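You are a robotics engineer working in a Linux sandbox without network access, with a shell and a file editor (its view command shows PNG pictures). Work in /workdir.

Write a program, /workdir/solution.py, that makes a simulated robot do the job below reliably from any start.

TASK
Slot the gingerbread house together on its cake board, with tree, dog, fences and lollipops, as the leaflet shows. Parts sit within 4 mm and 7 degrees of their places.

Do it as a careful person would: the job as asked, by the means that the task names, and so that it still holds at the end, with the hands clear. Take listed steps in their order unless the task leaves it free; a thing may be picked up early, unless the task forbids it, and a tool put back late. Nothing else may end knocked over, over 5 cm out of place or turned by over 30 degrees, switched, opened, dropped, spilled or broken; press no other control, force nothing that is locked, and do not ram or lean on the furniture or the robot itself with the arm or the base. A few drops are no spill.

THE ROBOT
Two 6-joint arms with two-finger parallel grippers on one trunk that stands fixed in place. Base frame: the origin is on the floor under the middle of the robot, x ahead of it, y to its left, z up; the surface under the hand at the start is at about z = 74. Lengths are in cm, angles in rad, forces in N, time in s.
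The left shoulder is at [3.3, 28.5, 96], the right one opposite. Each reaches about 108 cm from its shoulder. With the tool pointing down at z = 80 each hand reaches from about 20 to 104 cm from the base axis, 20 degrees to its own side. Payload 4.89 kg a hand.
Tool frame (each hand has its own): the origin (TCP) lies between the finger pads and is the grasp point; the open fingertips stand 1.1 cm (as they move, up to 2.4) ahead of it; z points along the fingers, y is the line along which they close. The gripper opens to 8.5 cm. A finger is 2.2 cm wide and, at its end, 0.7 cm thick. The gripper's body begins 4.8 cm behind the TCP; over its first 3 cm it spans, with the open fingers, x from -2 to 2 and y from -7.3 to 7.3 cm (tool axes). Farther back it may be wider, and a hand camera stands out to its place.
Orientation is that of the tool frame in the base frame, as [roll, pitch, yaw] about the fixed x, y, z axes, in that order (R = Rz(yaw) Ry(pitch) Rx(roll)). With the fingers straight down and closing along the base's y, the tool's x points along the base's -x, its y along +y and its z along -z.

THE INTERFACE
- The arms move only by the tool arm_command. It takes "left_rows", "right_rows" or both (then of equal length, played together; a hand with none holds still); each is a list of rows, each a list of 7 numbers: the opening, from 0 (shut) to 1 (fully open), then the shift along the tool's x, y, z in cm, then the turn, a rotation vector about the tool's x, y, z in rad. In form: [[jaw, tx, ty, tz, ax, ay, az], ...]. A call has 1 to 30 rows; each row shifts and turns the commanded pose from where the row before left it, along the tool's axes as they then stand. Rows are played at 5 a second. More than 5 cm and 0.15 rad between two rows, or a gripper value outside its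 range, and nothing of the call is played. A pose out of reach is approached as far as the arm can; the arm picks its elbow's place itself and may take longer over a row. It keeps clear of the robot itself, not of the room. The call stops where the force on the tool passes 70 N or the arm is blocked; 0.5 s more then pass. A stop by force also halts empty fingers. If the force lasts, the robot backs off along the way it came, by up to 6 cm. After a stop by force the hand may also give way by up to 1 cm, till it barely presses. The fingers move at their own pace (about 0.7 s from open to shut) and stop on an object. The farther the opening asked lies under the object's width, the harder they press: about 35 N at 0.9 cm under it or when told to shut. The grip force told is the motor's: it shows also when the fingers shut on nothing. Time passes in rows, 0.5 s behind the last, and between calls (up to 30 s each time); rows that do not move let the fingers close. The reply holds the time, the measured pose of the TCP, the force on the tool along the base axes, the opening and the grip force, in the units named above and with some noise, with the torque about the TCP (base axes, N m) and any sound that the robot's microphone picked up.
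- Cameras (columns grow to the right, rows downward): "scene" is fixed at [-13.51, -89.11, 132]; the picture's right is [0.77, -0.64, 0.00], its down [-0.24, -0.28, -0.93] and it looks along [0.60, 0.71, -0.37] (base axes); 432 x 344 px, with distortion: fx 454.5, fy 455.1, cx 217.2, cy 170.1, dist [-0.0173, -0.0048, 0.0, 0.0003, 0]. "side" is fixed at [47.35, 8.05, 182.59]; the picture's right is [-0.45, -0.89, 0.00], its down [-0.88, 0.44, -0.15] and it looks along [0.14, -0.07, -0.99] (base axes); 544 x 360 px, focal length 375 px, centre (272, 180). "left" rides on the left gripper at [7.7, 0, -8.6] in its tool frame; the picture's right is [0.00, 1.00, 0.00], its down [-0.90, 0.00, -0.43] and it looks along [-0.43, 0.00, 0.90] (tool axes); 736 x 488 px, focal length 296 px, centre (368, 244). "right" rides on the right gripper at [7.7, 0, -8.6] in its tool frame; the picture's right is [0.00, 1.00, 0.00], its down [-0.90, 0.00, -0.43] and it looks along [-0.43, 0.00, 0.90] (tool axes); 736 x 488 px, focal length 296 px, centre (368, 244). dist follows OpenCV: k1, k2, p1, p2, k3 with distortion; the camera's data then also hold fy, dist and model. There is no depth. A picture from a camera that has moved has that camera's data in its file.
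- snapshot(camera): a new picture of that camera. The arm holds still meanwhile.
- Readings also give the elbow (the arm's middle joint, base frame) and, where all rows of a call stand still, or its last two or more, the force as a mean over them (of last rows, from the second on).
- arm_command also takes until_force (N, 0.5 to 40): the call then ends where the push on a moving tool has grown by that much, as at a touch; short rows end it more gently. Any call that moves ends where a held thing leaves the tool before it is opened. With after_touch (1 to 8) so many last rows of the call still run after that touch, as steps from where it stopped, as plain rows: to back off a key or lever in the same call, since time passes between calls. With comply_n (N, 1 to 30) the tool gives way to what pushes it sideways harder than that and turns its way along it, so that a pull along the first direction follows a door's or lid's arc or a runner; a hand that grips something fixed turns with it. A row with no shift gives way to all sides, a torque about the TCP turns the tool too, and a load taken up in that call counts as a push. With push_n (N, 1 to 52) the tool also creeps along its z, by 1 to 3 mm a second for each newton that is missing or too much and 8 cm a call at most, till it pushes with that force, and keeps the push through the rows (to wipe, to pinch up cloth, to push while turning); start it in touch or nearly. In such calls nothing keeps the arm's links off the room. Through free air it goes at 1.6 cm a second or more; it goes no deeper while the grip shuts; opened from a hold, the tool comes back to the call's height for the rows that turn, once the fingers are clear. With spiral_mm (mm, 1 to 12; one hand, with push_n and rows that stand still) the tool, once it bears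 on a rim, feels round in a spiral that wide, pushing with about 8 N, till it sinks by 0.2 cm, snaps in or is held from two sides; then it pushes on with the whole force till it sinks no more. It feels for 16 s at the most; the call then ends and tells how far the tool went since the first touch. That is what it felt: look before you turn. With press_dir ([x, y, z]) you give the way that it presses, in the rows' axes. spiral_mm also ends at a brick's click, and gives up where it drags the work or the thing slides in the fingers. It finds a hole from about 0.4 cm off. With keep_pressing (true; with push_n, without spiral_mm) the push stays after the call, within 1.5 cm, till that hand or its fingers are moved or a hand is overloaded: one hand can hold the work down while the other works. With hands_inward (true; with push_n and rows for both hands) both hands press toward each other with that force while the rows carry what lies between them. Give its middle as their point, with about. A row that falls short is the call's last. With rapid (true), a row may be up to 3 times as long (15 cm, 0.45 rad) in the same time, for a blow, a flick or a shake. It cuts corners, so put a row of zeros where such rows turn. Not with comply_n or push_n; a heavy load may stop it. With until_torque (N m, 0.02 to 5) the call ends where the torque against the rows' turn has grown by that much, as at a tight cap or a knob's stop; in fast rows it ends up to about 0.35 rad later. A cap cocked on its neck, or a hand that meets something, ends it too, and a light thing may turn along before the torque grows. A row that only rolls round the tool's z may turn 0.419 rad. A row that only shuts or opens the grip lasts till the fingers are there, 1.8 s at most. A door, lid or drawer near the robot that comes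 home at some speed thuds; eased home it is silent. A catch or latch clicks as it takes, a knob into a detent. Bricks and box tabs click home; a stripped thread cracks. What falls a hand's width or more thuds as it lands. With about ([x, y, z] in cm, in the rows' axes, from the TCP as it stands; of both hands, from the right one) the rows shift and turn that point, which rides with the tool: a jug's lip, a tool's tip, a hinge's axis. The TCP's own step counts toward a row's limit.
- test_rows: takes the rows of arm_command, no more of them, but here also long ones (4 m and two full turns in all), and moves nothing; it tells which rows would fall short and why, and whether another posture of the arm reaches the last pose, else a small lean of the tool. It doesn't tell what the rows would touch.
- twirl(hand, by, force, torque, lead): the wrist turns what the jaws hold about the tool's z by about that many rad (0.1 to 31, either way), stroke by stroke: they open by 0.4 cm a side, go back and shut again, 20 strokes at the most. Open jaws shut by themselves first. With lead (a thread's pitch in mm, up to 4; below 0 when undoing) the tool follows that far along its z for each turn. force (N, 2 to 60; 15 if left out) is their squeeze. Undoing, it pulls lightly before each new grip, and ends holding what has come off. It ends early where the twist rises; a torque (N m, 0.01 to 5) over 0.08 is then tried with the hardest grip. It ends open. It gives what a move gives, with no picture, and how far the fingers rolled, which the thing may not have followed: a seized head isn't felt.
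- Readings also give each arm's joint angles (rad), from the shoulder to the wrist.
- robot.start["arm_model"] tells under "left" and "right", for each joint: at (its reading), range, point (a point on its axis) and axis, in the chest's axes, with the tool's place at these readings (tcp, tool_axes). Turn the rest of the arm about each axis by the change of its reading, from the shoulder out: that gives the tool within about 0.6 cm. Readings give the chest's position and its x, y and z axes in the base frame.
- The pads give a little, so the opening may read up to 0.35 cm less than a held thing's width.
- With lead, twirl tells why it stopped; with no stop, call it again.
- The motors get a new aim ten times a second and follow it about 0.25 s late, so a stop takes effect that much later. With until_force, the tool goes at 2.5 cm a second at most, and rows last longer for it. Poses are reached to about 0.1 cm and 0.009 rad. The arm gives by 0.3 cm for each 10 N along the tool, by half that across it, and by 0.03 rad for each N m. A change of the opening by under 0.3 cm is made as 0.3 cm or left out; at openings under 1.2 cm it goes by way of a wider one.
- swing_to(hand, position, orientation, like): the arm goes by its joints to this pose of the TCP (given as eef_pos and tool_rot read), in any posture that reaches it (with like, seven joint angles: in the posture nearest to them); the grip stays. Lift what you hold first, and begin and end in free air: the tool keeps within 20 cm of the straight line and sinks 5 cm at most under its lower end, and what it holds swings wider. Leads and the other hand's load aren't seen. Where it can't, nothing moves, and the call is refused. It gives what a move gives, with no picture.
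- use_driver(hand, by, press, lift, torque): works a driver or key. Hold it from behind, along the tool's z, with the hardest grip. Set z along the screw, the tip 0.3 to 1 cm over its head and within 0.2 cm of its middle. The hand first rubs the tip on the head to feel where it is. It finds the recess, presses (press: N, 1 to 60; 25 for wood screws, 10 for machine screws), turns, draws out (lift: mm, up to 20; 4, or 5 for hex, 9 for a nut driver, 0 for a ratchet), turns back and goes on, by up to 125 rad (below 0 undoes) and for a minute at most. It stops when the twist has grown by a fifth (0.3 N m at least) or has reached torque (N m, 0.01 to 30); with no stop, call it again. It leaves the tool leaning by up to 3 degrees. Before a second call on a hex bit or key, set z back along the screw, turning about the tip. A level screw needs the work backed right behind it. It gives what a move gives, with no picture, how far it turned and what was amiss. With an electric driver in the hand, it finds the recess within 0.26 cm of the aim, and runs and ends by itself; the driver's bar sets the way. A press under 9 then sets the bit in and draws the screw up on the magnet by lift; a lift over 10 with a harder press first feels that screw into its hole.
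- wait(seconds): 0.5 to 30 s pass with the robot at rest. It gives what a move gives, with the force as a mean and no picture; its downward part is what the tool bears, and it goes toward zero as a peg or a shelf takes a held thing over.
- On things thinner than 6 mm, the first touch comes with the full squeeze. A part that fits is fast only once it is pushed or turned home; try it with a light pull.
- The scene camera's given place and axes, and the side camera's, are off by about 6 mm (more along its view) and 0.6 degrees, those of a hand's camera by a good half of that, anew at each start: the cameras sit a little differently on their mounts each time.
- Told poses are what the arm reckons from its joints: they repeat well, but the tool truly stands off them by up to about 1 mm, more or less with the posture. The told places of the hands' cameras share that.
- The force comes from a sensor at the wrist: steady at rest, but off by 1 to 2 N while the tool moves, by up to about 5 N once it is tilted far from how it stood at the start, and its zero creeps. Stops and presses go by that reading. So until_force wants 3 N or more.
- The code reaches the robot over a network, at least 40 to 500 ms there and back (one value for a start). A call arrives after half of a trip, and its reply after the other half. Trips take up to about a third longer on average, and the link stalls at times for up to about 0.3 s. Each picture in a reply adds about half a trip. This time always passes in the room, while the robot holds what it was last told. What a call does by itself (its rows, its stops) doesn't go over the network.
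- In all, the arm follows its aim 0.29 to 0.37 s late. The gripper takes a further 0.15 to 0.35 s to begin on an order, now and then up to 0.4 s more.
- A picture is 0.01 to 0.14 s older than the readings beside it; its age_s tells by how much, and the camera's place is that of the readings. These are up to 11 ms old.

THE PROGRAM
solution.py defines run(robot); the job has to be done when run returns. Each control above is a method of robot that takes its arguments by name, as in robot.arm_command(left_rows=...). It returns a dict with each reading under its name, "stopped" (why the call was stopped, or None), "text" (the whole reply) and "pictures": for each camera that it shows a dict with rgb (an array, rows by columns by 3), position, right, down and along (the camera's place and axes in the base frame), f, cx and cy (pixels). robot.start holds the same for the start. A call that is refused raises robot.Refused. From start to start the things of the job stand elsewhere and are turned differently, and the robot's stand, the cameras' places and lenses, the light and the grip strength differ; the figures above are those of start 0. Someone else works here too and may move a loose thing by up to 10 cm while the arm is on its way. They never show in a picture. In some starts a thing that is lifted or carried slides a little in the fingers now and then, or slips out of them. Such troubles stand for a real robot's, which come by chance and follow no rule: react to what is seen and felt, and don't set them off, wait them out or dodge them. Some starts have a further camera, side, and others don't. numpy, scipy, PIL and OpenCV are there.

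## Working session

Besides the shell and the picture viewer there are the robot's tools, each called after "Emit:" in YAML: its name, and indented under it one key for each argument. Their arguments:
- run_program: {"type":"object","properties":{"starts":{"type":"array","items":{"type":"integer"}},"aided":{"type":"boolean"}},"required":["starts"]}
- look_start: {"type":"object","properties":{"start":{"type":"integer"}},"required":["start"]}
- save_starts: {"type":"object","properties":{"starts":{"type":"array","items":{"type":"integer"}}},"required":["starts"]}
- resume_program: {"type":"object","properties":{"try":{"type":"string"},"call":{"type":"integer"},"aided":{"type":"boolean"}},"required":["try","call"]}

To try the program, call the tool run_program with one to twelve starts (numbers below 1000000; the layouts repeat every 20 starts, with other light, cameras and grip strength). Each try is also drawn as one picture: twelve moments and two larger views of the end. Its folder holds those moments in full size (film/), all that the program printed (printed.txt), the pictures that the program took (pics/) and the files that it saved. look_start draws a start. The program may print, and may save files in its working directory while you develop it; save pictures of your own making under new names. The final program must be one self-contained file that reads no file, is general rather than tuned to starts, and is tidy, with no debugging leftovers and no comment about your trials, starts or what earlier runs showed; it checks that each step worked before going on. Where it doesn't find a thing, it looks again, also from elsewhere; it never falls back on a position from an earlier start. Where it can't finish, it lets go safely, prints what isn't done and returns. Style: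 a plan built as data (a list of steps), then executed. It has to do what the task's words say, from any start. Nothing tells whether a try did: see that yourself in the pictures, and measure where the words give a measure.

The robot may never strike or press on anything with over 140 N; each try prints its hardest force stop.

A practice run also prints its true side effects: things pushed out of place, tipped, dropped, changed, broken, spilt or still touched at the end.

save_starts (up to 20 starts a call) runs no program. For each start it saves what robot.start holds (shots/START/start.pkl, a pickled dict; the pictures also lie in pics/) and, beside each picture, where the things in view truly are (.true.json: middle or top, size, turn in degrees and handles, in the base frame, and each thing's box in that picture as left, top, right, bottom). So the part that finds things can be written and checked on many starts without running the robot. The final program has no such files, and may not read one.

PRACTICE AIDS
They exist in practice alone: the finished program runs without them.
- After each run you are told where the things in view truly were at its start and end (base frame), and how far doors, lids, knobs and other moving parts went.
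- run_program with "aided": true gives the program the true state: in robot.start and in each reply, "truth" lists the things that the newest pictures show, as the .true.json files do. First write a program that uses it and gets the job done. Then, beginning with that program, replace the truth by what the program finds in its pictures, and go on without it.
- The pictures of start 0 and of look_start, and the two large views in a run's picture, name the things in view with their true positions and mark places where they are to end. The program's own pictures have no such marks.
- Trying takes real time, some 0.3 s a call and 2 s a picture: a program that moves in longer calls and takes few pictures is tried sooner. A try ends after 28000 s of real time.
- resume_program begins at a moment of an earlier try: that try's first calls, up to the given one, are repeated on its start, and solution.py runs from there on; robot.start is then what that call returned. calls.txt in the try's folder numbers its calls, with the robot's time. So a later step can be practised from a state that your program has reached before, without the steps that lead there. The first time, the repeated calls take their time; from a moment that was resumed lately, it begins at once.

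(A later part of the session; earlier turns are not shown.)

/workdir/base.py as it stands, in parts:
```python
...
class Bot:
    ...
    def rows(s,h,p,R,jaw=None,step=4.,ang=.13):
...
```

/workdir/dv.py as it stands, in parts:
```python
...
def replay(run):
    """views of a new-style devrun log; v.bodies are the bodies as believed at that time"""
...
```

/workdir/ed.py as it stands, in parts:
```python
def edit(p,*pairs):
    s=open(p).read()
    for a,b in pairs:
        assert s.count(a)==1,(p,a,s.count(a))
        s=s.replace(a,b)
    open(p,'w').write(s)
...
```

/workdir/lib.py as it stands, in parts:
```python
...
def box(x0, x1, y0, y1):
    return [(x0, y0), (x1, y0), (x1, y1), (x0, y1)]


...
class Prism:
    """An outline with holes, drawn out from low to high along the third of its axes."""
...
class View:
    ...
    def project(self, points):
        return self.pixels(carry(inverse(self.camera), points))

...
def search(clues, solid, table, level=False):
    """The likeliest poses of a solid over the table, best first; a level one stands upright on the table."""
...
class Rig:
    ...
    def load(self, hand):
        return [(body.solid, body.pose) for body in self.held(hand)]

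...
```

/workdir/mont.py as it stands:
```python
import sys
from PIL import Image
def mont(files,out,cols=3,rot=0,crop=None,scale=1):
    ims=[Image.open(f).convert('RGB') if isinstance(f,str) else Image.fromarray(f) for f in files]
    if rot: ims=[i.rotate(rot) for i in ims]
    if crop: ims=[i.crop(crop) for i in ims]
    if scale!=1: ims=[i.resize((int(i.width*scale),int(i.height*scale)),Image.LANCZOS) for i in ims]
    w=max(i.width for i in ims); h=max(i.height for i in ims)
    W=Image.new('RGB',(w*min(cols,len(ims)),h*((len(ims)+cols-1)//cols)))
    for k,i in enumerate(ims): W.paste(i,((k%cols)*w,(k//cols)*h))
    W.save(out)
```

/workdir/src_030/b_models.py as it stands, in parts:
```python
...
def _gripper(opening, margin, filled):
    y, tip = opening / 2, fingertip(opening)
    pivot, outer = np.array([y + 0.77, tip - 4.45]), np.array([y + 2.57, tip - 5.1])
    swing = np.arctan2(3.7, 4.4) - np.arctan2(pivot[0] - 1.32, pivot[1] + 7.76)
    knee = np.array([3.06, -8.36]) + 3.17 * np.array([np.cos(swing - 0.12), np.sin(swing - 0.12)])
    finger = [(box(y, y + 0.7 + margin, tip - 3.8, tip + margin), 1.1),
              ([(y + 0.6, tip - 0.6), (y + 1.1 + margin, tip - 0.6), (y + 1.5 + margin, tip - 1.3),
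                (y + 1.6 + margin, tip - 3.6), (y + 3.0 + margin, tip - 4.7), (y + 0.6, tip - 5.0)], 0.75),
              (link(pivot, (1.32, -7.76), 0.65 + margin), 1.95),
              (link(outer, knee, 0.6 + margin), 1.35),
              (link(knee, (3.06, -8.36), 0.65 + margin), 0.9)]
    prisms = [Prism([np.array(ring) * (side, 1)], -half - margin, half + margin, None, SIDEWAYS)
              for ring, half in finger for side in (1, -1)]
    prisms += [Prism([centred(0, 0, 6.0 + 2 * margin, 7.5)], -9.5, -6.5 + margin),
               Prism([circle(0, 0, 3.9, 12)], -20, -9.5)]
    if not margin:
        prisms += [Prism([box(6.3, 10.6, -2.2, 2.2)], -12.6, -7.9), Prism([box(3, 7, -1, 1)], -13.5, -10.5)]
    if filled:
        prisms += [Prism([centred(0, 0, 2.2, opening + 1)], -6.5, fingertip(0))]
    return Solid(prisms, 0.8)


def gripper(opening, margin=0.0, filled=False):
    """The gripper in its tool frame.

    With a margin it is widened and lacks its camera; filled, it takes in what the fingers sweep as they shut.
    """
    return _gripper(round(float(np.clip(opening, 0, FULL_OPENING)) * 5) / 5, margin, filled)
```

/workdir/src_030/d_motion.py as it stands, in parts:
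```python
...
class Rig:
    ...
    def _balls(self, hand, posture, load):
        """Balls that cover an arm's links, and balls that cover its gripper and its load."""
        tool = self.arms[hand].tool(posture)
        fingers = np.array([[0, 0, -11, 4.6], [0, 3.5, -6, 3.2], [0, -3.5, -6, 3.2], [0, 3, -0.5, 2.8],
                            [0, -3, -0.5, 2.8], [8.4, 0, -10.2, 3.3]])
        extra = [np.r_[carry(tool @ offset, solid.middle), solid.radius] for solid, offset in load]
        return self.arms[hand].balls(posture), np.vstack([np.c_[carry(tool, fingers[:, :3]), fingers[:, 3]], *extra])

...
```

View /workdir/pics/a.png

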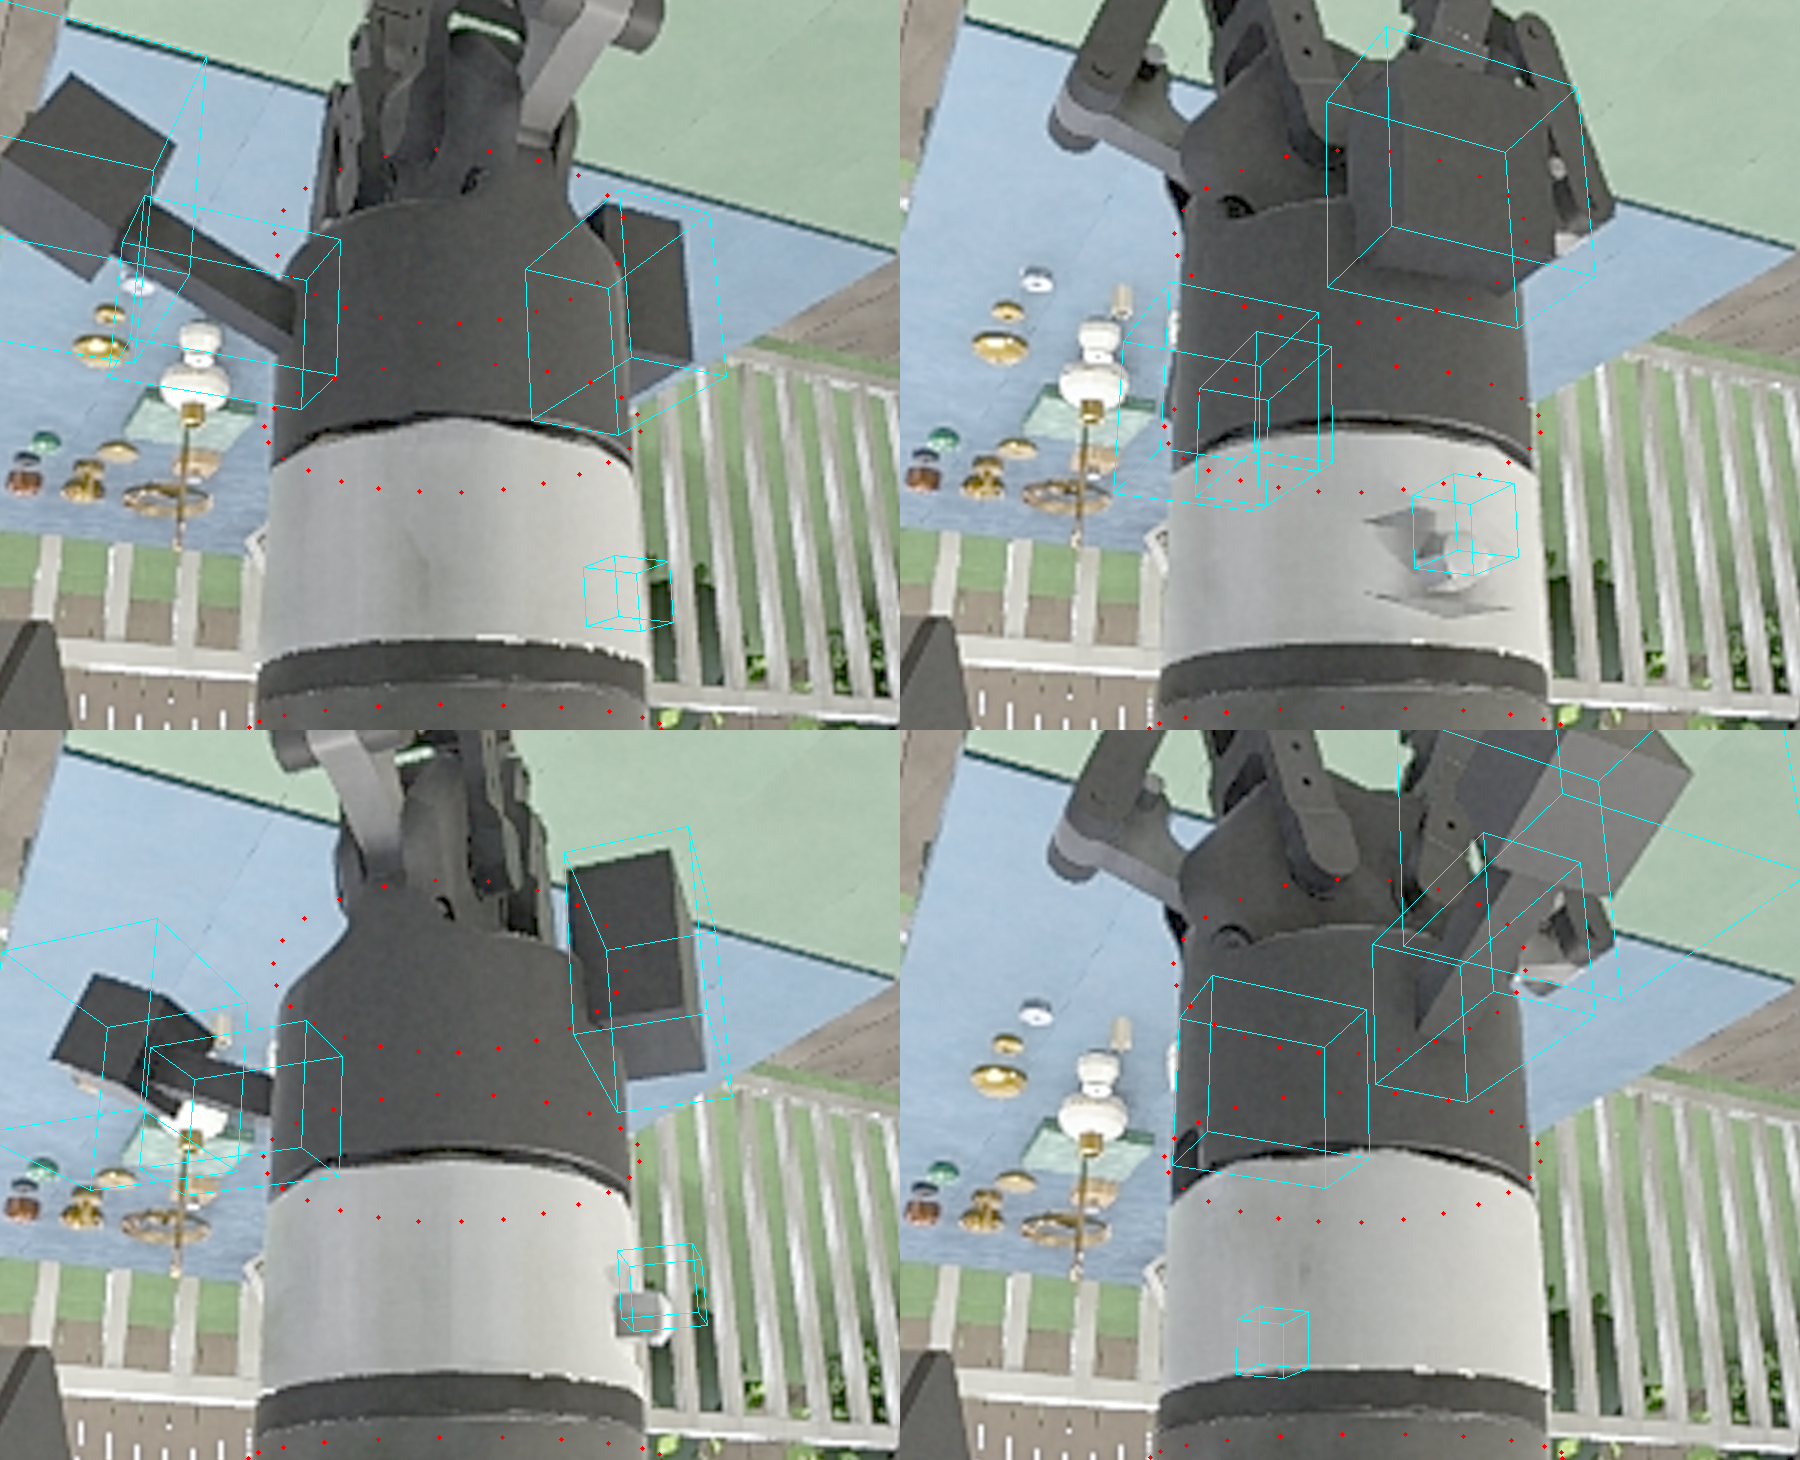

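```bash
cd /workdir && python3 - <<'EOF'
from ed import *
edit('src/b_models.py',("""        prisms += [Prism([box(6.3, 10.6, -2.2, 2.2)], -12.6, -7.9), Prism([box(3, 7, -1, 1)], -13.5, -10.5)]
""","""        prisms += [Prism([box(6.3, 10.6, -2.2, 2.2)], -12.6, -7.9), Prism([box(3, 7, -1, 1)], -13.5, -10.5),
                   Prism([box(-5.5, -3, -1.9, 1.9)], -12.2, -8.2)]
"""),("With a margin it is widened and lacks its camera;","With a margin it is widened and lacks its camera and the box opposite;"))
edit('src/d_motion.py',("[0, -3, -0.5, 2.8], [8.4, 0, -10.2, 3.3]])","[0, -3, -0.5, 2.8], [8.4, 0, -10.2, 3.3], [-4, 0, -10.2, 3.0]])"))
EOF
python3 build.py devrun.py; n=$(grep -n "carry_out yellow" runs/030_start9/trace.txt | head -1 | cut -d: -f1); sed -n "$n,+135p" runs/030_start9/trace.txt | cut -c1-200 | awk '!/ fit /||/cake board/||c++%4==0'
```

```text
[749] carry_out yellow lollipop t=2061 cpu=205
[749]  locate yellow lollipop
[754]   fit [153, 154] yellow lollipop 144/161=0.89 [ 0.09 -0.01 -0.05][-0.3 -0.3 3.2]
[754]   fit [153, 154] yellow lollipop 141/161=0.88 [ 0.07 0.06 -0.08][-0.6 -0.1 10.9]
[754]   -> [ 76.17 -14.67  74.5 ] vs truth [-0.13  0.03 -0.  ] tilt 90
[754]  chain  l/0:w3.0:0.6+1.9 l/0:w3.0:0.0+1.9 l/35:w3.0:0.9+1.9 l/53:w3.0:1.7+0.0 cpu 20.4
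[757]  has_moved yellow lollipop
[757]   -> False
[757]  sighted
[757]   fit [155] yellow lollipop 62/78=0.79 [-0.11 0.  0.07][ 0. 0. -0.]
[757]   -> [-0.11 0.  0.07][ 0. 0. -0.]
[757]  grasp yellow lollipop left
[762]   seq 2.89>2.95/0.6 2.89>2.93/2.2
[762]   pinch True tries 2 err before [ 0.01 -0.01 0.03][-0.  0. -0.1] moved [-0.01 0.  0. ][ 0. 0. -0.] dF [ 0.3 -0.1 -0.1]
[762]   -> width 2.93 grip 2.2 [-0.7  0.7  1.1]
[763]  chain  l:w3.0:0.0+0.0 l/0:w3.0:0.0+1.9 l/35:w3.0:0.9+1.9 l/53:w3.0:1.7+0.0 cpu 9.2
[763]  lay_down yellow lollipop
[771]   gauge yellow lollipop
[771]    -> vs truth [-0.07 -0.14  0.1 ] tilt 90
[776]   -> True
[776]  locate yellow lollipop
[780]   fit [159, 160] yellow lollipop 132/159=0.83 [0.04 0.09 0.07][ 2.3 -0.7 -7.8]
[780]   fit [159, 160] yellow lollipop 99/143=0.69 [0.04 0.01 0.09][0.4 1. 4.4]
[780]   -> [51.09 45.04 74.5 ] vs truth [-0.01 -0.06 -0.  ] tilt 90
[780]  chain  l/35:w3.0:0.9+1.9 l/53:w3.0:1.7+0.0 cpu 0.3
[782]  has_moved yellow lollipop
[782]   -> False
[782]  sighted
[782]   -> [-0.02 0.  0. ][ 0. -0. 0.]
[782]  grasp yellow lollipop left
[787]   seq 2.89>2.95/0.5 2.89>2.95/1.6
[787]   pinch True tries 2 err before [ 0.  0.03 -0.04][0. 0.1 0.1] moved [-0.01 -0.  -0.01][-0. 0. 0.] dF [ 0.1 -0.1  0.1]
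[787]   -> width 2.95 grip 1.6 [-1.  -0.3  1.4]
[788]  chain  l:w3.0:0.0+0.0 l/53:w3.0:1.7+0.0 cpu 0.2
[788]  set_in yellow lollipop
[799]   gauge yellow lollipop
[799]    -> vs truth [-0.11  0.05 -0.01] tilt 0
[810]   has_moved cake board
[810]    fit [166, 167, 168] cake board 297/326=0.91 [ 0.04 0.02 -0.01][0. 0. 0.]
[810]    -> False
[810]   line_up
[810]    fit [166, 167, 168] yellow lollipop 129/207=0.62 [ 0.05 0.19 -0.03][ 1. -0.5 -0. ] cake board 296/326=0.91 [ 0.05 0.01 -0.01][-0. 0. -0.]
[810]    -> vs truth [ 0.03 -0.07  0.01] tilt 1
[810]   lower yellow lollipop
     0.07  0.02  1.54 rot [ 0.13 -0.05 -0.15] F [-0.6 -0.9  0.1] g 2.1
    -0.08 -0.03  1.55 rot [ 0.13 -0.05 -0.15] F [ 0.4 -0.5 -0.4] g 1.6
    -0.02  0.05  1.53 rot [-0.21  0.28  0.31] F [ 0.1 -0.1 -0.2] g 1.6
     0.04 -0.05  1.62 rot [ 0.13 -0.05 -0.15] F [-0.1 -0.5  0.2] g 2.1
     0.04 -0.07  1.36 rot [ 0.13 -0.05 -0.15] F [-0.1 -0.8  2.1] g 2.0
     0.12  0.07  1.54 rot [ 0.13 -0.05 -0.15] F [ 0.5 -0.6 -0. ] g 1.6
     0.12  0.08  1.28 rot [ 0.13 -0.05 -0.15] F [ 0.4 -0.8  1.9] g 2.2
    -0.19  0.02  1.57 rot [ 0.19 -0.05 -0.15] F [ 0.5 -0.5  0.3] g 1.6
    -0.07  0.04  1.52 rot [ 0.19 -0.05 -0.15] F [ 0.6 -0.2  0.1] g 1.4
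    -0.17 -0.06  1.56 rot [-0.32  0.28  0.37] F [ 0.1 -0.1 -0.9] g 1.7
    -0.13 -0.01  1.57 rot [ 0.19 -0.05 -0.15] F [-0.  -0.8 -0.1] g 1.4
    -0.12 -0.03  1.29 rot [ 0.19 -0.05 -0.15] F [ 0.7 -0.6  0.7] g 1.9
    -0.13 -0.04  1.02 rot [ 0.19 -0.05 -0.15] F [ 1.1 -0.8  2.1] g 1.7
     0.07 -0.08  1.40 rot [ 0.19 -0.05 -0.15] F [ 0.3 -0.2  0.1] g 2.0
     0.04 -0.08  1.11 rot [ 0.19 -0.05 -0.15] F [ 0.3 -0.2  0.3] g 1.9
     0.05 -0.10  0.83 rot [ 0.19 -0.05 -0.15] F [ 0.3 -0.9  1. ] g 1.5
     0.02 -0.09  0.49 rot [ 0.19 -0.05 -0.15] F [ 0.3 -0.9  0.1] g 1.4
     0.04 -0.12  0.18 rot [ 0.19 -0.05 -0.15] F [ 0.7 -0.4 -0.5] g 0.0
     0.01 -0.10 -0.13 rot [ 0.19 -0.05 -0.15] F [ 0.6 -0.3  0.2] g 0.1
     0.04 -0.11 -0.44 rot [ 0.19 -0.05 -0.15] F [ 0.4 -0.5  0.4] g 0.0
[844]   gauge yellow lollipop
[844]    fit [169, 170] yellow lollipop 10/91=0.11 [0.19 0.16 0.02][ 0.9 -1.8 -0. ]
[844]    fit [169, 170] yellow lollipop 11/114=0.10 [ 0.02 -0.03 -0.01][-0.1 -0.2 0. ]
[844]    fit [169, 170] yellow lollipop 2/69=0.03 [ 0.18 -0.01 0. ][-0. -1.7 -0. ]
[844]    fit [169, 170] yellow lollipop 2/84=0.02 [ 0.14 -0.  0. ][-0. -1.3 -0. ]
[844]    fit [169, 170] yellow lollipop 3/89=0.03 [ 0.12 -0.02 -0. ][-0.1 -1.2 -0. ]
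[844]    fit [169, 170] yellow lollipop 2/83=0.02 [0.19 0.  0. ][ 0. -1.8 -0. ]
[844]    fit [169, 170] yellow lollipop 1/95=0.01 [0.44 0.02 0. ][ 0.1 -4.2 -0. ]
[844]    TROUBLE the yellow lollipop can't be made out in the fingers
[851]   gauge yellow lollipop
[851]    fit [171, 172, 173, 174] yellow lollipop 3/142=0.02 [ 0.26 -0.24 -0.03][-1.1 -2.4 0. ]
[851]    fit [171, 172, 173, 174] yellow lollipop 5/162=0.03 [0.97 0.44 0.06][ 2.6 -9.3 -0.1]
[851]    fit [171, 172, 173, 174] yellow lollipop 7/149=0.05 [ 0.12 -1.15 -0.13][-6.3 -1.2 0.1]
[851]    fit [171, 172, 173, 174] yellow lollipop 6/170=0.04 [0.55 0.25 0.04][ 1.7 -5.2 -0. ]
[851]    fit [171, 172, 173, 174] yellow lollipop 7/218=0.03 [ 1.  0.03 -0.01][ 0.1 -9.5 -0. ]
[851]    fit [171, 172, 173, 174] yellow lollipop 18/174=0.10 [-1.21 0.65 0.04][ 3. 11.5 0.1]
[851]    TROUBLE the yellow lollipop can't be made out in the fingers
[852]   TROUBLE the yellow lollipop hasn't gone home
[852]  recover
[854]  locate yellow lollipop
```

```bash
cd /workdir && cat > t32.py <<'EOF'
import glob,re,sys
for d in sorted(sum((glob.glob('runs/'+p) for p in sys.argv[1:]),[])):
    try: L=open(d+'/trace.txt').read().split('\n')
    except: continue
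    for i,l in enumerate(L):
        if re.search(r'lower .*lollipop',l):
            ch=[x for x in L[:i] if ' chain ' in x][-1].split()[-3]
            tr=L[i-1].split('->')[-1]; rows=[]; j=i+1
            while re.match(r'\s+-?\d\.\d\d ',L[j]): rows.append([float(x) for x in re.findall(r'-?\d+\.\d*',L[j])]); j+=1
            hits=[(r[0],r[1],r[2],r[8]) for r in rows if r[8]>1.5]
            inside=[r for r in rows if 0.1<r[2]<1.15]
            after=[x for x in L[j:j+120] if 'TROUBLE' in x or ('is_seated' in x and 0) or re.search(r'-> (True|False|None) vs truth',x)][:1]
            print(d[5:],l.split('lower')[1][:4],ch[:5],tr,'g',rows[0][-1],'hits',' '.join('(%.2f %.2f z%.2f %.1f)'%h for h in hits),'| in',inside and '%.2f %.2f'%tuple(inside[-1][:2]),'|',after and after[0].split(']',1)[1].strip())
EOF
python3 t32.py '02[0-4]*' '030*'
```

```text
020_start12  red r/53:  vs truth [-0.04 -0.01 -0.01] tilt 0 g 2.0 hits (0.00 0.01 z-0.22 2.7) | in 0.01 0.02 | -> True vs truth [-0.05  0.01 -0.03] tilt 0
020_start12  yel r/53:  vs truth [-0.04 -0.03 -0.04] tilt 0 g 2.4 hits (0.01 0.26 z1.38 1.8) (0.08 -0.02 z-0.21 3.1) | in -0.00 -0.03 | -> True vs truth [ 0.05 -0.06 -0.04] tilt 0
020_start13  red r/54:  vs truth [-0.1   0.12  0.04] tilt 0 g 1.3 hits (-0.01 0.04 z-0.23 1.8) (-0.03 -0.01 z-0.53 2.0) | in 0.00 0.02 | -> True vs truth [ 0.21 -0.05  0.07] tilt 4
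020_start13  yel r/56:  vs truth [-0.04  0.06  0.03] tilt 0 g 1.4 hits (-0.01 -0.11 z1.20 2.0) (0.08 0.06 z-0.25 2.6) | in 0.10 0.05 | -> False vs truth [0.03 0.14 0.07] tilt 0
020_start15  red r/48:  vs truth [ 0.14  0.01 -0.05] tilt 3 g 1.6 hits  | in -0.01 0.06 | -> False vs truth [-0.21 -0.01 -0.03] tilt 4
020_start15  red r/0:w  vs truth [ 0.09  0.04 -0.15] tilt 1 g 1.2 hits  | in -0.05 -0.03 | TROUBLE the red lollipop hasn't gone home
020_start15  red r/3:w  vs truth [ 0.1   0.   -0.21] tilt 1 g 1.3 hits  | in 0.06 -0.00 | TROUBLE the red lollipop can't be made out in the fingers
020_start15  red r/3:w  vs truth [ 0.1   0.03 -0.27] tilt 0 g 1.2 hits  | in -0.04 0.10 | -> False vs truth [-2.91  0.38  0.47] tilt 61
020_start19  red l/53:  vs truth [ 0.02  0.02 -0.  ] tilt 1 g 2.0 hits (-0.18 0.17 z1.39 3.0) (0.07 0.07 z-0.24 2.4) | in 0.07 0.10 | -> True vs truth [ 0.03  0.09 -0.03] tilt 0
020_start19  yel r/44:  vs truth [ 0.15 -0.45 -0.34] tilt 8 g 1.9 hits (0.03 -0.08 z1.06 2.5) (0.14 0.06 z0.95 3.0) (-0.12 0.04 z0.64 2.1) (0.10 -0.04 z0.39 2.1) | in 0.01 0.12 | TROUBLE the yellow lollipop can't be made out in the fingers
020_start19  yel r/56:  vs truth [ 0.04 -0.02 -0.09] tilt 1 g 1.2 hits (0.00 -0.00 z-0.10 3.1) | in -0.00 -0.01 | -> True vs truth [ 0.11  0.04 -0.02] tilt 0
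020_start2  red l/54:  vs truth [-0.07 -0.03 -0.05] tilt 1 g 2.3 hits (-0.07 0.17 z1.38 2.1) (-0.02 0.02 z-0.18 1.9) | in -0.00 -0.00 | -> True vs truth [-0.1  -0.14 -0.03] tilt 4
020_start2  yel l/54:  vs truth [-0.06 -0.01  0.03] tilt 0 g 1.2 hits  | in -0.12 0.05 | -> True vs truth [-0.09  0.   -0.05] tilt 2
020_start4  red l/54:  vs truth [ 0.04  0.06 -0.05] tilt 1 g 2.1 hits (0.03 -0.06 z-0.18 2.8) | in 0.02 -0.09 | -> True vs truth [ 0.1  -0.   -0.02] tilt 0
020_start4  yel l/54:  vs truth [0.01 0.02 0.07] tilt 1 g 1.8 hits (-0.11 -0.04 z-0.25 1.7) | in -0.09 -0.04 | -> False vs truth [-0.2   0.09 -0.04] tilt 4
020_start4  yel l/0:w  vs truth [ 0.01 -0.01 -0.04] tilt 2 g 1.4 hits  | in -0.02 0.03 | TROUBLE the yellow lollipop hasn't gone home
020_start4  yel l/8:w  vs truth [ 0.   -0.06  0.04] tilt 2 g 1.0 hits (-0.06 0.03 z-0.20 1.9) | in -0.08 0.02 | -> False vs truth [-0.07 -0.2   0.  ] tilt 4
020_start8  red r/53:  vs truth [ 0.   -0.01 -0.04] tilt 1 g 1.8 hits (0.04 -0.08 z-0.22 2.3) | in 0.03 0.02 | -> True vs truth [0.01 0.04 0.03] tilt 0
020_start8  yel r/53:  vs truth [ 0.06 -0.05 -0.01] tilt 0 g 0.7 hits  | in -0.14 -0.05 | -> True vs truth [0.02 0.03 0.01] tilt 2
024_start0  red r/53:  vs truth [-0.04  0.05 -0.  ] tilt 2 g 2.6 hits (-0.06 -0.04 z-0.09 3.7) | in -0.05 -0.06 | -> True vs truth [-0.02  0.1  -0.02] tilt 0
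024_start1  red l/45:  vs truth [-0.    0.   -0.04] tilt 0 g 2.5 hits (-0.01 0.01 z-0.21 2.9) | in -0.02 -0.01 | -> True vs truth [-0.05  0.13 -0.  ] tilt 3
024_start1  yel l/56:  vs truth [ 0.01 -0.04  0.08] tilt 1 g 2.6 hits (-0.03 0.04 z-0.11 2.8) | in -0.01 0.03 | -> True vs truth [-0.02  0.22  0.02] tilt 4
024_start3  red r/63:  vs truth [ 0.    0.04 -0.02] tilt 0 g 4.2 hits (0.04 -0.01 z-0.12 3.3) | in 0.05 -0.01 | -> True vs truth [ 0.07 -0.04 -0.01] tilt 0
024_start3  yel r/35:  vs truth [0.09 0.08 0.04] tilt 1 g 2.6 hits (-0.06 0.03 z-0.06 4.3) | in 0.04 -0.01 | -> True vs truth [ 0.04  0.07 -0.01] tilt 0
024_start6  red l/53:  vs truth [ 0.01  0.02 -0.01] tilt 0 g 2.4 hits (-0.03 0.02 z-0.14 4.8) | in 0.03 0.04 | -> False vs truth [-0.12  0.01 -0.05] tilt 0
024_start6  yel l/64:  vs truth [-0.04  0.03 -0.06] tilt 1 g 3.1 hits (0.08 -0.02 z-0.12 4.9) | in 0.03 0.00 | -> True vs truth [-0.03  0.05 -0.05] tilt 0
024_start7  red r/45:  vs truth [0.05 0.06 0.06] tilt 1 g 2.2 hits (-0.01 -0.00 z-0.22 2.1) | in -0.01 -0.00 | TROUBLE the red lollipop hasn't gone home
024_start7  red r/32:  vs truth [0.05 0.02 0.09] tilt 0 g 1.8 hits (0.04 0.01 z0.04 1.9) | in 0.02 0.02 | -> False vs truth [0.02 0.36 0.01] tilt 6
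024_start7  red l/0:w  vs truth [0.06 0.04 0.08] tilt 0 g 5.2 hits (0.07 0.12 z-0.00 5.4) | in 0.02 0.06 | TROUBLE the red lollipop hasn't gone home
024_start7  red l/6:w  vs truth [0.15 0.04 0.01] tilt 1 g 4.9 hits (-0.08 -0.04 z0.01 4.2) | in -0.11 0.01 | TROUBLE the red lollipop hasn't gone home
024_start7  red l/15:  vs truth [-0.    0.01  0.01] tilt 1 g 5.2 hits (0.10 0.06 z-0.06 5.2) | in 0.04 -0.02 | -> False vs truth [-0.03  0.1   0.02] tilt 0
024_start7  red l/20:  vs truth [ 0.1  -0.04  0.08] tilt 1 g 2.3 hits (-0.03 0.01 z-0.17 3.0) | in 0.03 0.00 | -> False vs truth [0.1  0.27 0.02] tilt 5
024_start7  red r/0:w  vs truth [ 0.02 -0.15  0.08] tilt 1 g 5.8 hits (-0.02 0.05 z0.01 4.1) | in -0.02 0.04 | -> False vs truth [ 0.09 -0.1   0.04] tilt 0
024_start7  yel r/48:  vs truth [ 0.08  0.02 -0.02] tilt 0 g 2.3 hits (0.05 0.03 z-0.27 2.1) | in 0.07 -0.00 | -> False vs truth [0.03 0.3  0.02] tilt 6
024_start7  yel r/0:w  vs truth [ 0.14 -0.02  0.04] tilt 1 g 1.9 hits (0.06 0.01 z-0.19 1.7) | in 0.05 -0.00 | -> False vs truth [ 0.05 -0.1   0.01] tilt 0
030_start0  red r/53:  vs truth [-0.07  0.07 -0.03] tilt 1 g 1.5 hits (-0.05 0.07 z-0.13 2.3) | in -0.00 -0.00 | -> True vs truth [ 0.09  0.14 -0.02] tilt 2
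030_start0  yel r/53:  vs truth [ 0.   -0.04  0.01] tilt 0 g 1.4 hits (0.04 0.05 z-0.15 2.9) | in -0.01 0.01 | -> False vs truth [ 0.1  -0.03 -0.02] tilt 0
030_start11  red r/45:  vs truth [0.04 0.07 0.02] tilt 1 g 2.3 hits (-0.05 0.16 z-0.17 2.7) | in -0.06 0.06 | -> True vs truth [-0.02  0.04  0.  ] tilt 0
030_start11  yel r/45:  vs truth [0.05 0.03 0.  ] tilt 1 g 2.7 hits (0.05 -0.01 z-0.22 2.9) | in 0.05 -0.01 | -> True vs truth [0.1  0.06 0.01] tilt 0
030_start14  red r/54:  vs truth [-0.04  0.09  0.08] tilt 0 g 2.3 hits (-0.01 -0.01 z-0.21 1.9) | in -0.01 0.02 | -> False vs truth [-0.13 -0.02  0.07] tilt 4
030_start14  red r/0:w  vs truth [ 0.05 -0.    0.06] tilt 0 g 1.6 hits (-0.00 -0.04 z1.33 2.3) (0.08 0.09 z1.30 2.2) (-0.14 -0.04 z1.04 2.4) (0.21 -0.03 z0.78 2.3) (-0.04 0.15 z0.64 2.3) | in -0.02 -0.16 | -> True vs truth [0.02 0.1  0.06] tilt 0
030_start14  yel r/45:  vs truth [0.02 0.03 0.1 ] tilt 1 g 1.7 hits (0.11 0.06 z-0.27 2.9) | in 0.13 -0.01 | -> True vs truth [ 0.1  -0.05  0.1 ] tilt 0
030_start16  red r/40:  vs truth [0.06 0.02 0.04] tilt 0 g 1.2 hits (0.02 -0.03 z-0.12 2.9) | in 0.04 -0.02 | -> True vs truth [ 0.    0.04 -0.02] tilt 0
030_start16  yel l/53:  vs truth [0.12 0.01 0.05] tilt 1 g 1.5 hits (0.01 -0.01 z1.29 2.8) (0.11 0.13 z-0.14 2.9) | in 0.12 0.13 | -> False vs truth [-0.01 -0.23 -0.05] tilt 0
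030_start16  yel r/0:w  vs truth [-0.04  0.03  0.02] tilt 1 g 1.1 hits (-0.01 0.05 z0.09 1.8) | in -0.03 0.07 | -> True vs truth [-0.01 -0.   -0.02] tilt 1
030_start17  red r/63:  vs truth [-0.05 -0.04 -0.03] tilt 0 g 1.5 hits (-0.00 -0.06 z-0.17 2.3) | in -0.01 -0.03 | -> True vs truth [ 0.02 -0.05 -0.03] tilt 0
030_start17  yel r/48:  vs truth [-0.   -0.04 -0.04] tilt 0 g 2.3 hits (-0.00 -0.00 z-0.15 2.5) | in 0.03 0.04 | TROUBLE the yellow lollipop hasn't gone home
030_start17  yel r/39:  vs truth [ 0.01  0.04 -0.11] tilt 1 g 2.7 hits (-0.07 0.02 z-0.12 2.7) | in -0.05 0.01 | -> True vs truth [-0.06 -0.15 -0.01] tilt 4
030_start18  red r/65:  vs truth [ 0.05 -0.01 -0.1 ] tilt 1 g 0.9 hits  | in -0.01 -0.03 | -> True vs truth [ 0.08  0.05 -0.05] tilt 0
030_start18  yel r/65:  vs truth [-0.07  0.03 -0.03] tilt 1 g 1.3 hits  | in -0.01 -0.03 | -> True vs truth [ 0.01  0.02 -0.05] tilt 0
030_start5  red l/53:  vs truth [-0.02 -0.02 -0.04] tilt 0 g 2.3 hits (0.03 -0.05 z-0.23 2.2) | in 0.00 -0.04 | -> True vs truth [-0.01  0.06 -0.04] tilt 0
030_start5  yel l/54:  vs truth [-0.04 -0.02 -0.05] tilt 0 g 2.1 hits (0.01 0.04 z-0.17 3.1) | in -0.01 -0.02 | -> True vs truth [-0.04 -0.06 -0.04] tilt 0
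030_start9  red l/63:  vs truth [-0.09 -0.04 -0.09] tilt 1 g 1.7 hits (0.05 0.08 z-0.17 2.4) | in 0.07 0.09 | -> True vs truth [-0.14 -0.01 -0.01] tilt 0
030_start9  yel l/53:  vs truth [ 0.03 -0.07  0.01] tilt 1 g 2.1 hits (0.04 -0.07 z1.36 2.1) (0.12 0.08 z1.28 1.9) (-0.13 -0.04 z1.02 2.1) | in 0.04 -0.12 | TROUBLE the yellow lollipop can't be made out in the fingers
```

```bash
cd /workdir && n=$(grep -n "^\[852\]  recover" runs/030_start9/trace.txt | cut -d: -f1); sed -n "$n,\$p" runs/030_start9/trace.txt | grep -v " fit " | cut -c1-160 | head -50; ls runs/030_start9/pics/*.png | tail -12 | tr '\n' ' '
```

```text
[852]  recover
[854]  locate yellow lollipop
[854]   hunt yellow lollipop
[866]    has_moved cake board
[866]     -> False
[866]    has_moved garden rack
[866]     -> False
[866]    has_moved house rack
[866]     -> False
[866]    find_part yellow lollipop
[866]     -> False vs truth [-3.16 -1.98  4.22] tilt 90
[883]    has_moved cake board
[883]     -> False
[883]    has_moved garden rack
[883]     -> False
[883]    has_moved house rack
[883]     -> False
[883]    find_part yellow lollipop
[883]     -> False vs truth [-3.16 -1.98  4.22] tilt 90
[900]    has_moved cake board
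[900]     -> False
[900]    has_moved garden rack
[900]     -> False
[900]    has_moved house rack
[900]     -> False
[900]    find_part yellow lollipop
[900]     -> True vs truth [ 3.57  0.35 -0.82] tilt 90
[905]   hunt yellow lollipop
[918]    has_moved cake board
[918]     -> False
[918]    has_moved garden rack
[918]     -> False
[918]    has_moved house rack
[918]     -> False
[918]    find_part yellow lollipop
[918]     -> False vs truth [ 3.57  0.35 -0.82] tilt 90
[934]    has_moved cake board
[934]     -> False
[934]    has_moved garden rack
[934]     -> False
[934]    has_moved house rack
[934]     -> False
[934]    find_part yellow lollipop
[934]     -> True vs truth [3.8  1.88 0.35] tilt 90
[940]   -> [58.55 -7.06 77.1 ] vs truth [ 3.85  1.84 -0.  ] tilt 90
[940]  chain  cpu 23.7
[940]  draw_clear yellow lollipop
[940]  recover
[940]  locate yellow lollipop
[946]   hunt yellow lollipop
runs/030_start9/pics/970_left.png runs/030_start9/pics/976_left.png runs/030_start9/pics/978_right.png runs/030_start9/pics/980_left.png runs/030_start9/pics/983_left.png runs/030_start9/pics/985_left.png runs/030_start9/pics/988_right.png runs/030_start9/pics/990_left.png runs/030_start9/pics/992_right.png runs/030_start9/pics/994_left.png runs/030_start9/pics/996_right.png runs/030_start9/pics/998_left.png 
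```

```bash
cd /workdir && cat t22.py | head -40; python3 - <<'EOF'
from dv import *
import os
fs=sorted(glob.glob('runs/030_start9/pics/*.png'),key=lambda f:int(os.path.basename(f).split('_')[0]))
fs=[f for f in fs if 855<=int(os.path.basename(f).split('_')[0])<=866]
print(fs)
ims=[cv2.imread(f) for f in fs[:4]]
cv2.imwrite('pics/a.png',np.vstack([np.hstack(ims[:2]),np.hstack(ims[2:4])]))
EOF
sed -n '/^class Clues/,$p' src/c_vision.py
```

```text
from dv import *
import sys
def show(run,ids,out='pics/a.png',half=70,scale=3,cols=3,bodyname=None,shiftk=0):
    V,M=replay(run); ims=[]
    for k in ids:
        v=V[k]; b=[b for b in v.bodies if (b.hand if bodyname is None else bodyname in b.name)][0]
        c=v.project(carry(v.where(b),b.solid.middle)); c=np.clip(c,half,v.size-half)
        ims.append(draw(v,[b],v.bodies,scale=scale,crop=(c[0]-half,c[1]-half,c[0]+half,c[1]+half)))
    mont(ims,out,cols)
if __name__=='__main__':
    show(sys.argv[1],list(map(int,sys.argv[2:])))
['runs/030_start9/pics/856_right.png', 'runs/030_start9/pics/859_right.png', 'runs/030_start9/pics/861_right.png', 'runs/030_start9/pics/862_left.png']
class Clues:
    """What a view shows of some tones beyond what the known bodies and the table account for."""
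    STEP = 4

    def __init__(self, view, known, tones):
        self.view, self.into = view, inverse(view.camera)
        columns, rows = view.size // self.STEP
        grid = np.stack(np.meshgrid(np.arange(columns), np.arange(rows)), -1).reshape(-1, 2)
        run, expected = view.cast(view.rays((grid + 0.5) * self.STEP - 0.5), list(known) + view.grippers())
        self.depth = np.float32(np.minimum(run, 999).reshape(rows, columns))
        shade = cv2.resize(view.shade, None, fx=0.5, fy=0.5, interpolation=cv2.INTER_NEAREST_EXACT)

        def region(tone, growth=1):
            mask = cv2.dilate(np.uint8(expected == tone).reshape(rows, columns), np.ones((growth, growth)))
            return cv2.resize(mask, shade.shape[1::-1], interpolation=cv2.INTER_NEAREST)

        def showing(tone):
            return likeness(shade, tone) * (cv2.dilate(likeness(shade, "red"), np.ones((9, 9))) if tone == "mint" else 1)

        usual = sum(region(tone) * likeness(shade, tone) for tone in np.unique(expected) if tone)
        self.maps = {tone: np.float32((showing(tone) - usual) * (1 - (region(tone, 3) | region("", 3)))) for tone in tones}

    def at(self, points, tone):
        """For rows of points, from 1 where the tone shows there to -1 where the view passes through, and if in sight."""
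        seen = carry(self.into, points)
        pixels = self.view.pixels(seen)
        in_sight = (sample(self.depth, (pixels + 0.5) / self.STEP - 0.5) > seen[..., 2] - 1) & self.view.framed(pixels, 0)
        return sample(self.maps[tone], (pixels - 1) / 2) * in_sight, in_sight


def evidence(clues, points, tone):
    """What the views that have these points in sight say of the tone there, on the whole."""
    values, sights = np.sum([clue.at(points, tone) for clue in clues], 0)
    return values / (sights + 2)


def support(clues, solid, poses):
    """The area that the solid accounts for in a mean view that has it in sight, at each of these poses."""
    total, views = np.zeros((2, len(poses)))
    for prism, clue in itertools.product(solid.shown, clues):
        points = prism.filling @ poses[:, :3, :3].transpose(0, 2, 1) + poses[:, None, :3, 3]
        directions = np.einsum("ni,nij->nj", unit(points[:, 0] - clue.view.camera[:3, 3]), poses[:, :3, :3])
        values, sights = clue.at(points, prism.tone)
        total += prism.seen_area(directions) * values.mean(1)
        views += sights.mean(1) / len(solid.shown)
    return total / (views + 2)


def arranged(solid, rotations, middles):
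    """Poses with these rotations that have the solid's middle at these points, or clear of the table."""
    poses = rotations.copy()
    poses[:, :3, 3] = middles - poses[:, :3, :3] @ solid.middle
    poses[:, 2, 3] = np.maximum(poses[:, 2, 3], TABLE - (poses[:, 2, :3] @ solid.skin.T).min(1))
    return poses


def polish(clues, solid, start, spread):
    """Searches about a pose, so far along and about the base's axes, for the one with the most support."""
    random, best, area = np.random.default_rng(0), start, 0
    for scale in (1, 1, 0.6, 0.4, 0.25, 0.15):
        steps = random.normal(size=(120, 6)) * spread * scale
        steps[0] = 0
        poses = arranged(solid, turns(steps[:, 3:]) @ best, carry(best, solid.middle) + steps[:, :3])
        areas = support(clues, solid, poses)
        best, area = poses[areas.argmax()], areas.max()
    return area, best


YAWS = turns(np.arange(36)[:, None] * 10 * DEG * Z)
ANY_TURN = np.concatenate([YAWS @ turn(angle * DEG * axis) for angle, axis in ((0, X), (90, X), (-90, X), (90, Y))]
                          + [turns(Rotation.random(1200, 0).as_rotvec())])
CELL = 0.6
GRID = np.stack(np.meshgrid(np.arange(20, 135, CELL), np.arange(-70, 70, CELL), [TABLE], indexing="ij"), -1)[:, :, 0]


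def table_outline(views):
    """The corners of the table's top, as far as the views show it."""
    bare = [sample(likeness(view.shade, "table"), view.project(GRID), cv2.BORDER_CONSTANT) > 0.6 for view in views]
    _, labels, sizes, _ = cv2.connectedComponentsWithStats(cv2.erode(np.uint8(np.any(bare, 0)), np.ones((3, 3))))
    large = 1 + np.flatnonzero(sizes[1:, cv2.CC_STAT_AREA] > 400)
    return cv2.convexHull(np.float32(GRID[np.isin(labels, large), :2])) if len(large) else None


def search(clues, solid, table, level=False):
    """The likeliest poses of a solid over the table, best first; a level one stands upright on the table."""
    prism, random = solid.shown[0], np.random.default_rng(0)
    heights = [prism.filling[:, 2].mean() - solid.skin[:, 2].min()] if level else [0.6, 1.6, 2.8, 4.2, 6, 9, 13]
    size = np.sqrt(prism.seen_area(np.eye(3)).max())
    top = cv2.fillConvexPoly(np.zeros(GRID.shape[:2]), np.int32((table - GRID[0, 0, :2])[..., ::-1] / CELL), 1)
    votes = np.array([cv2.GaussianBlur(evidence(clues, GRID + height * Z, prism.tone).clip(0, 1) * top,
                                       (0, 0), size / CELL / 3) for height in heights])
    rotations = np.tile(YAWS, (20, 1, 1)) if level else ANY_TURN
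    reach = 0.1 * size + 0.3
    spread = np.array((reach, reach, 0, 0, 0, 0.08) if level else (reach, reach, 0.5, 0.12, 0.12, 0.12))
    found = []
    while len(found) < 12 and votes.max() > 0.03:
        layer, row, column = np.unravel_index(votes.argmax(), votes.shape)
        votes[:, np.linalg.norm(GRID - GRID[row, column], axis=2) < 0.8 * size + 1] = 0
        middles = (GRID[row, column] + heights[layer] * Z + rotations[:, :3, :3] @ (solid.middle - prism.filling.mean(0))
                   + level * random.normal(size=(len(rotations), 3)) * spread[:3])
        poses = arranged(solid, rotations, middles * (1, 1, not level))
        found += [polish(clues, solid, poses[index], spread) for index in np.argsort(-support(clues, solid, poses))[:4]]
    found.sort(key=lambda item: -item[0])
    return [place for area, place in found[:8] if area > 0.5 * abs(found[0][0])]
```

View /workdir/pics/a.png

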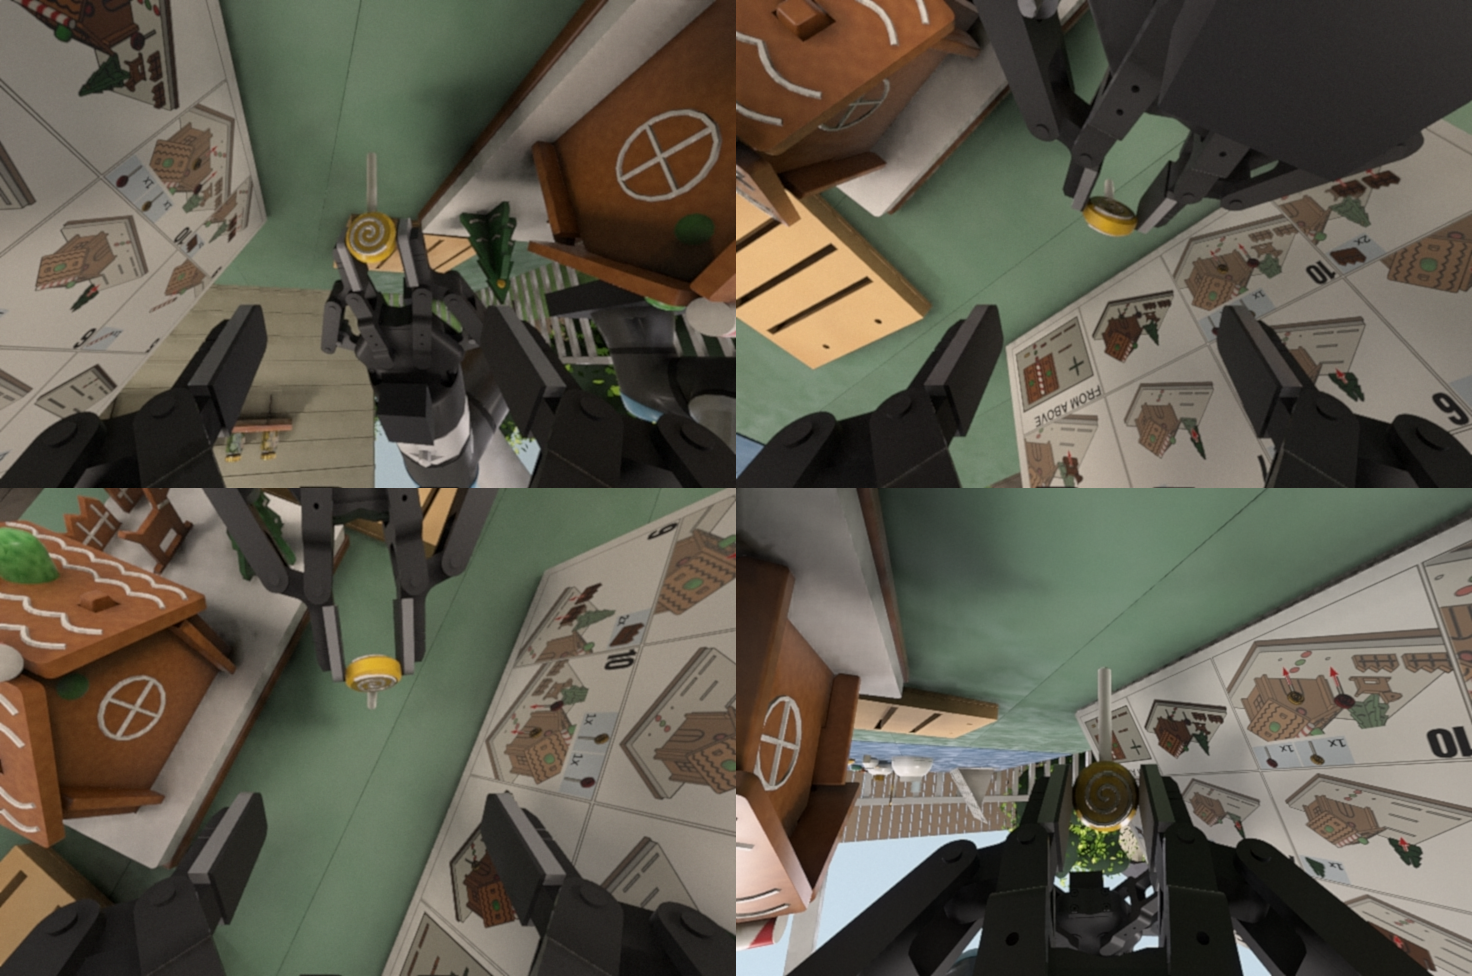

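```bash
cd /workdir && sed -n '/^def replay/,$p' dv.py; python3 - <<'EOF'
from dv import *
V,M=replay('030_start9')
L=pickle.load(open('runs/030_start9/log.pkl','rb'))
ids=[k for k,l in enumerate(L) if 854<=l['call']<=866]; print(ids,len(L))
ims=[]
for k in ids[:4]:
    v=V[k]; c=np.clip(v.project(np.array([54.7,-8.9,77.1])),110,v.size-110).astype(int)
    ims.append(cv2.resize(v.rgb[c[1]-110:c[1]+110,c[0]-110:c[0]+110].astype(np.uint8),None,fx=3,fy=3,interpolation=cv2.INTER_CUBIC))
mont(ims,'pics/a.png',2)
EOF
```

```text
def replay(run):
    """views of a new-style devrun log; v.bodies are the bodies as believed at that time"""
    from PIL import Image
    d=glob.glob(f'/workdir/runs/{run}')[0]; L=pickle.load(open(d+'/log.pkl','rb')); M={}
    racks,parts=new_kit(); solids=[BOARD,LEAFLET]+[b.solid for b in racks+parts]
    files=sorted([f for f in glob.glob(d+'/pics/*.png') if 'scene' not in f and 'side' not in f],key=lambda f:(int(f.split('/')[-1].split('_')[0]),f))
    for l in L: M[l['hand']]=Mount(l['mount'].copy(),.15,l['gains']); M[l['hand']].nom=l['nominal']
    class Lazy:
        def __len__(s): return len(L)
        def __getitem__(s,k):
            if not isinstance(k,int): return [s[i] for i in (range(len(L))[k] if isinstance(k,slice) else k)]
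            l=L[k]; h=l['hand']; assert h in files[k]
            v=View(h,dict(rgb=np.array(Image.open(files[k]).convert('RGB')),f=l['f'],cx=368,cy=244),l['tools'],l['openings'],M[h]); v.log=l; v.number=k
            v.all={i:Body(solids[i],p,n,hd) for i,n,p,hd,known in l['bodies']}; v.bodies=[v.all[i] for i,n,p,hd,known in l['bodies'] if known]
            return v
    return Lazy(),M
[175, 176, 177, 178, 179] 236
```

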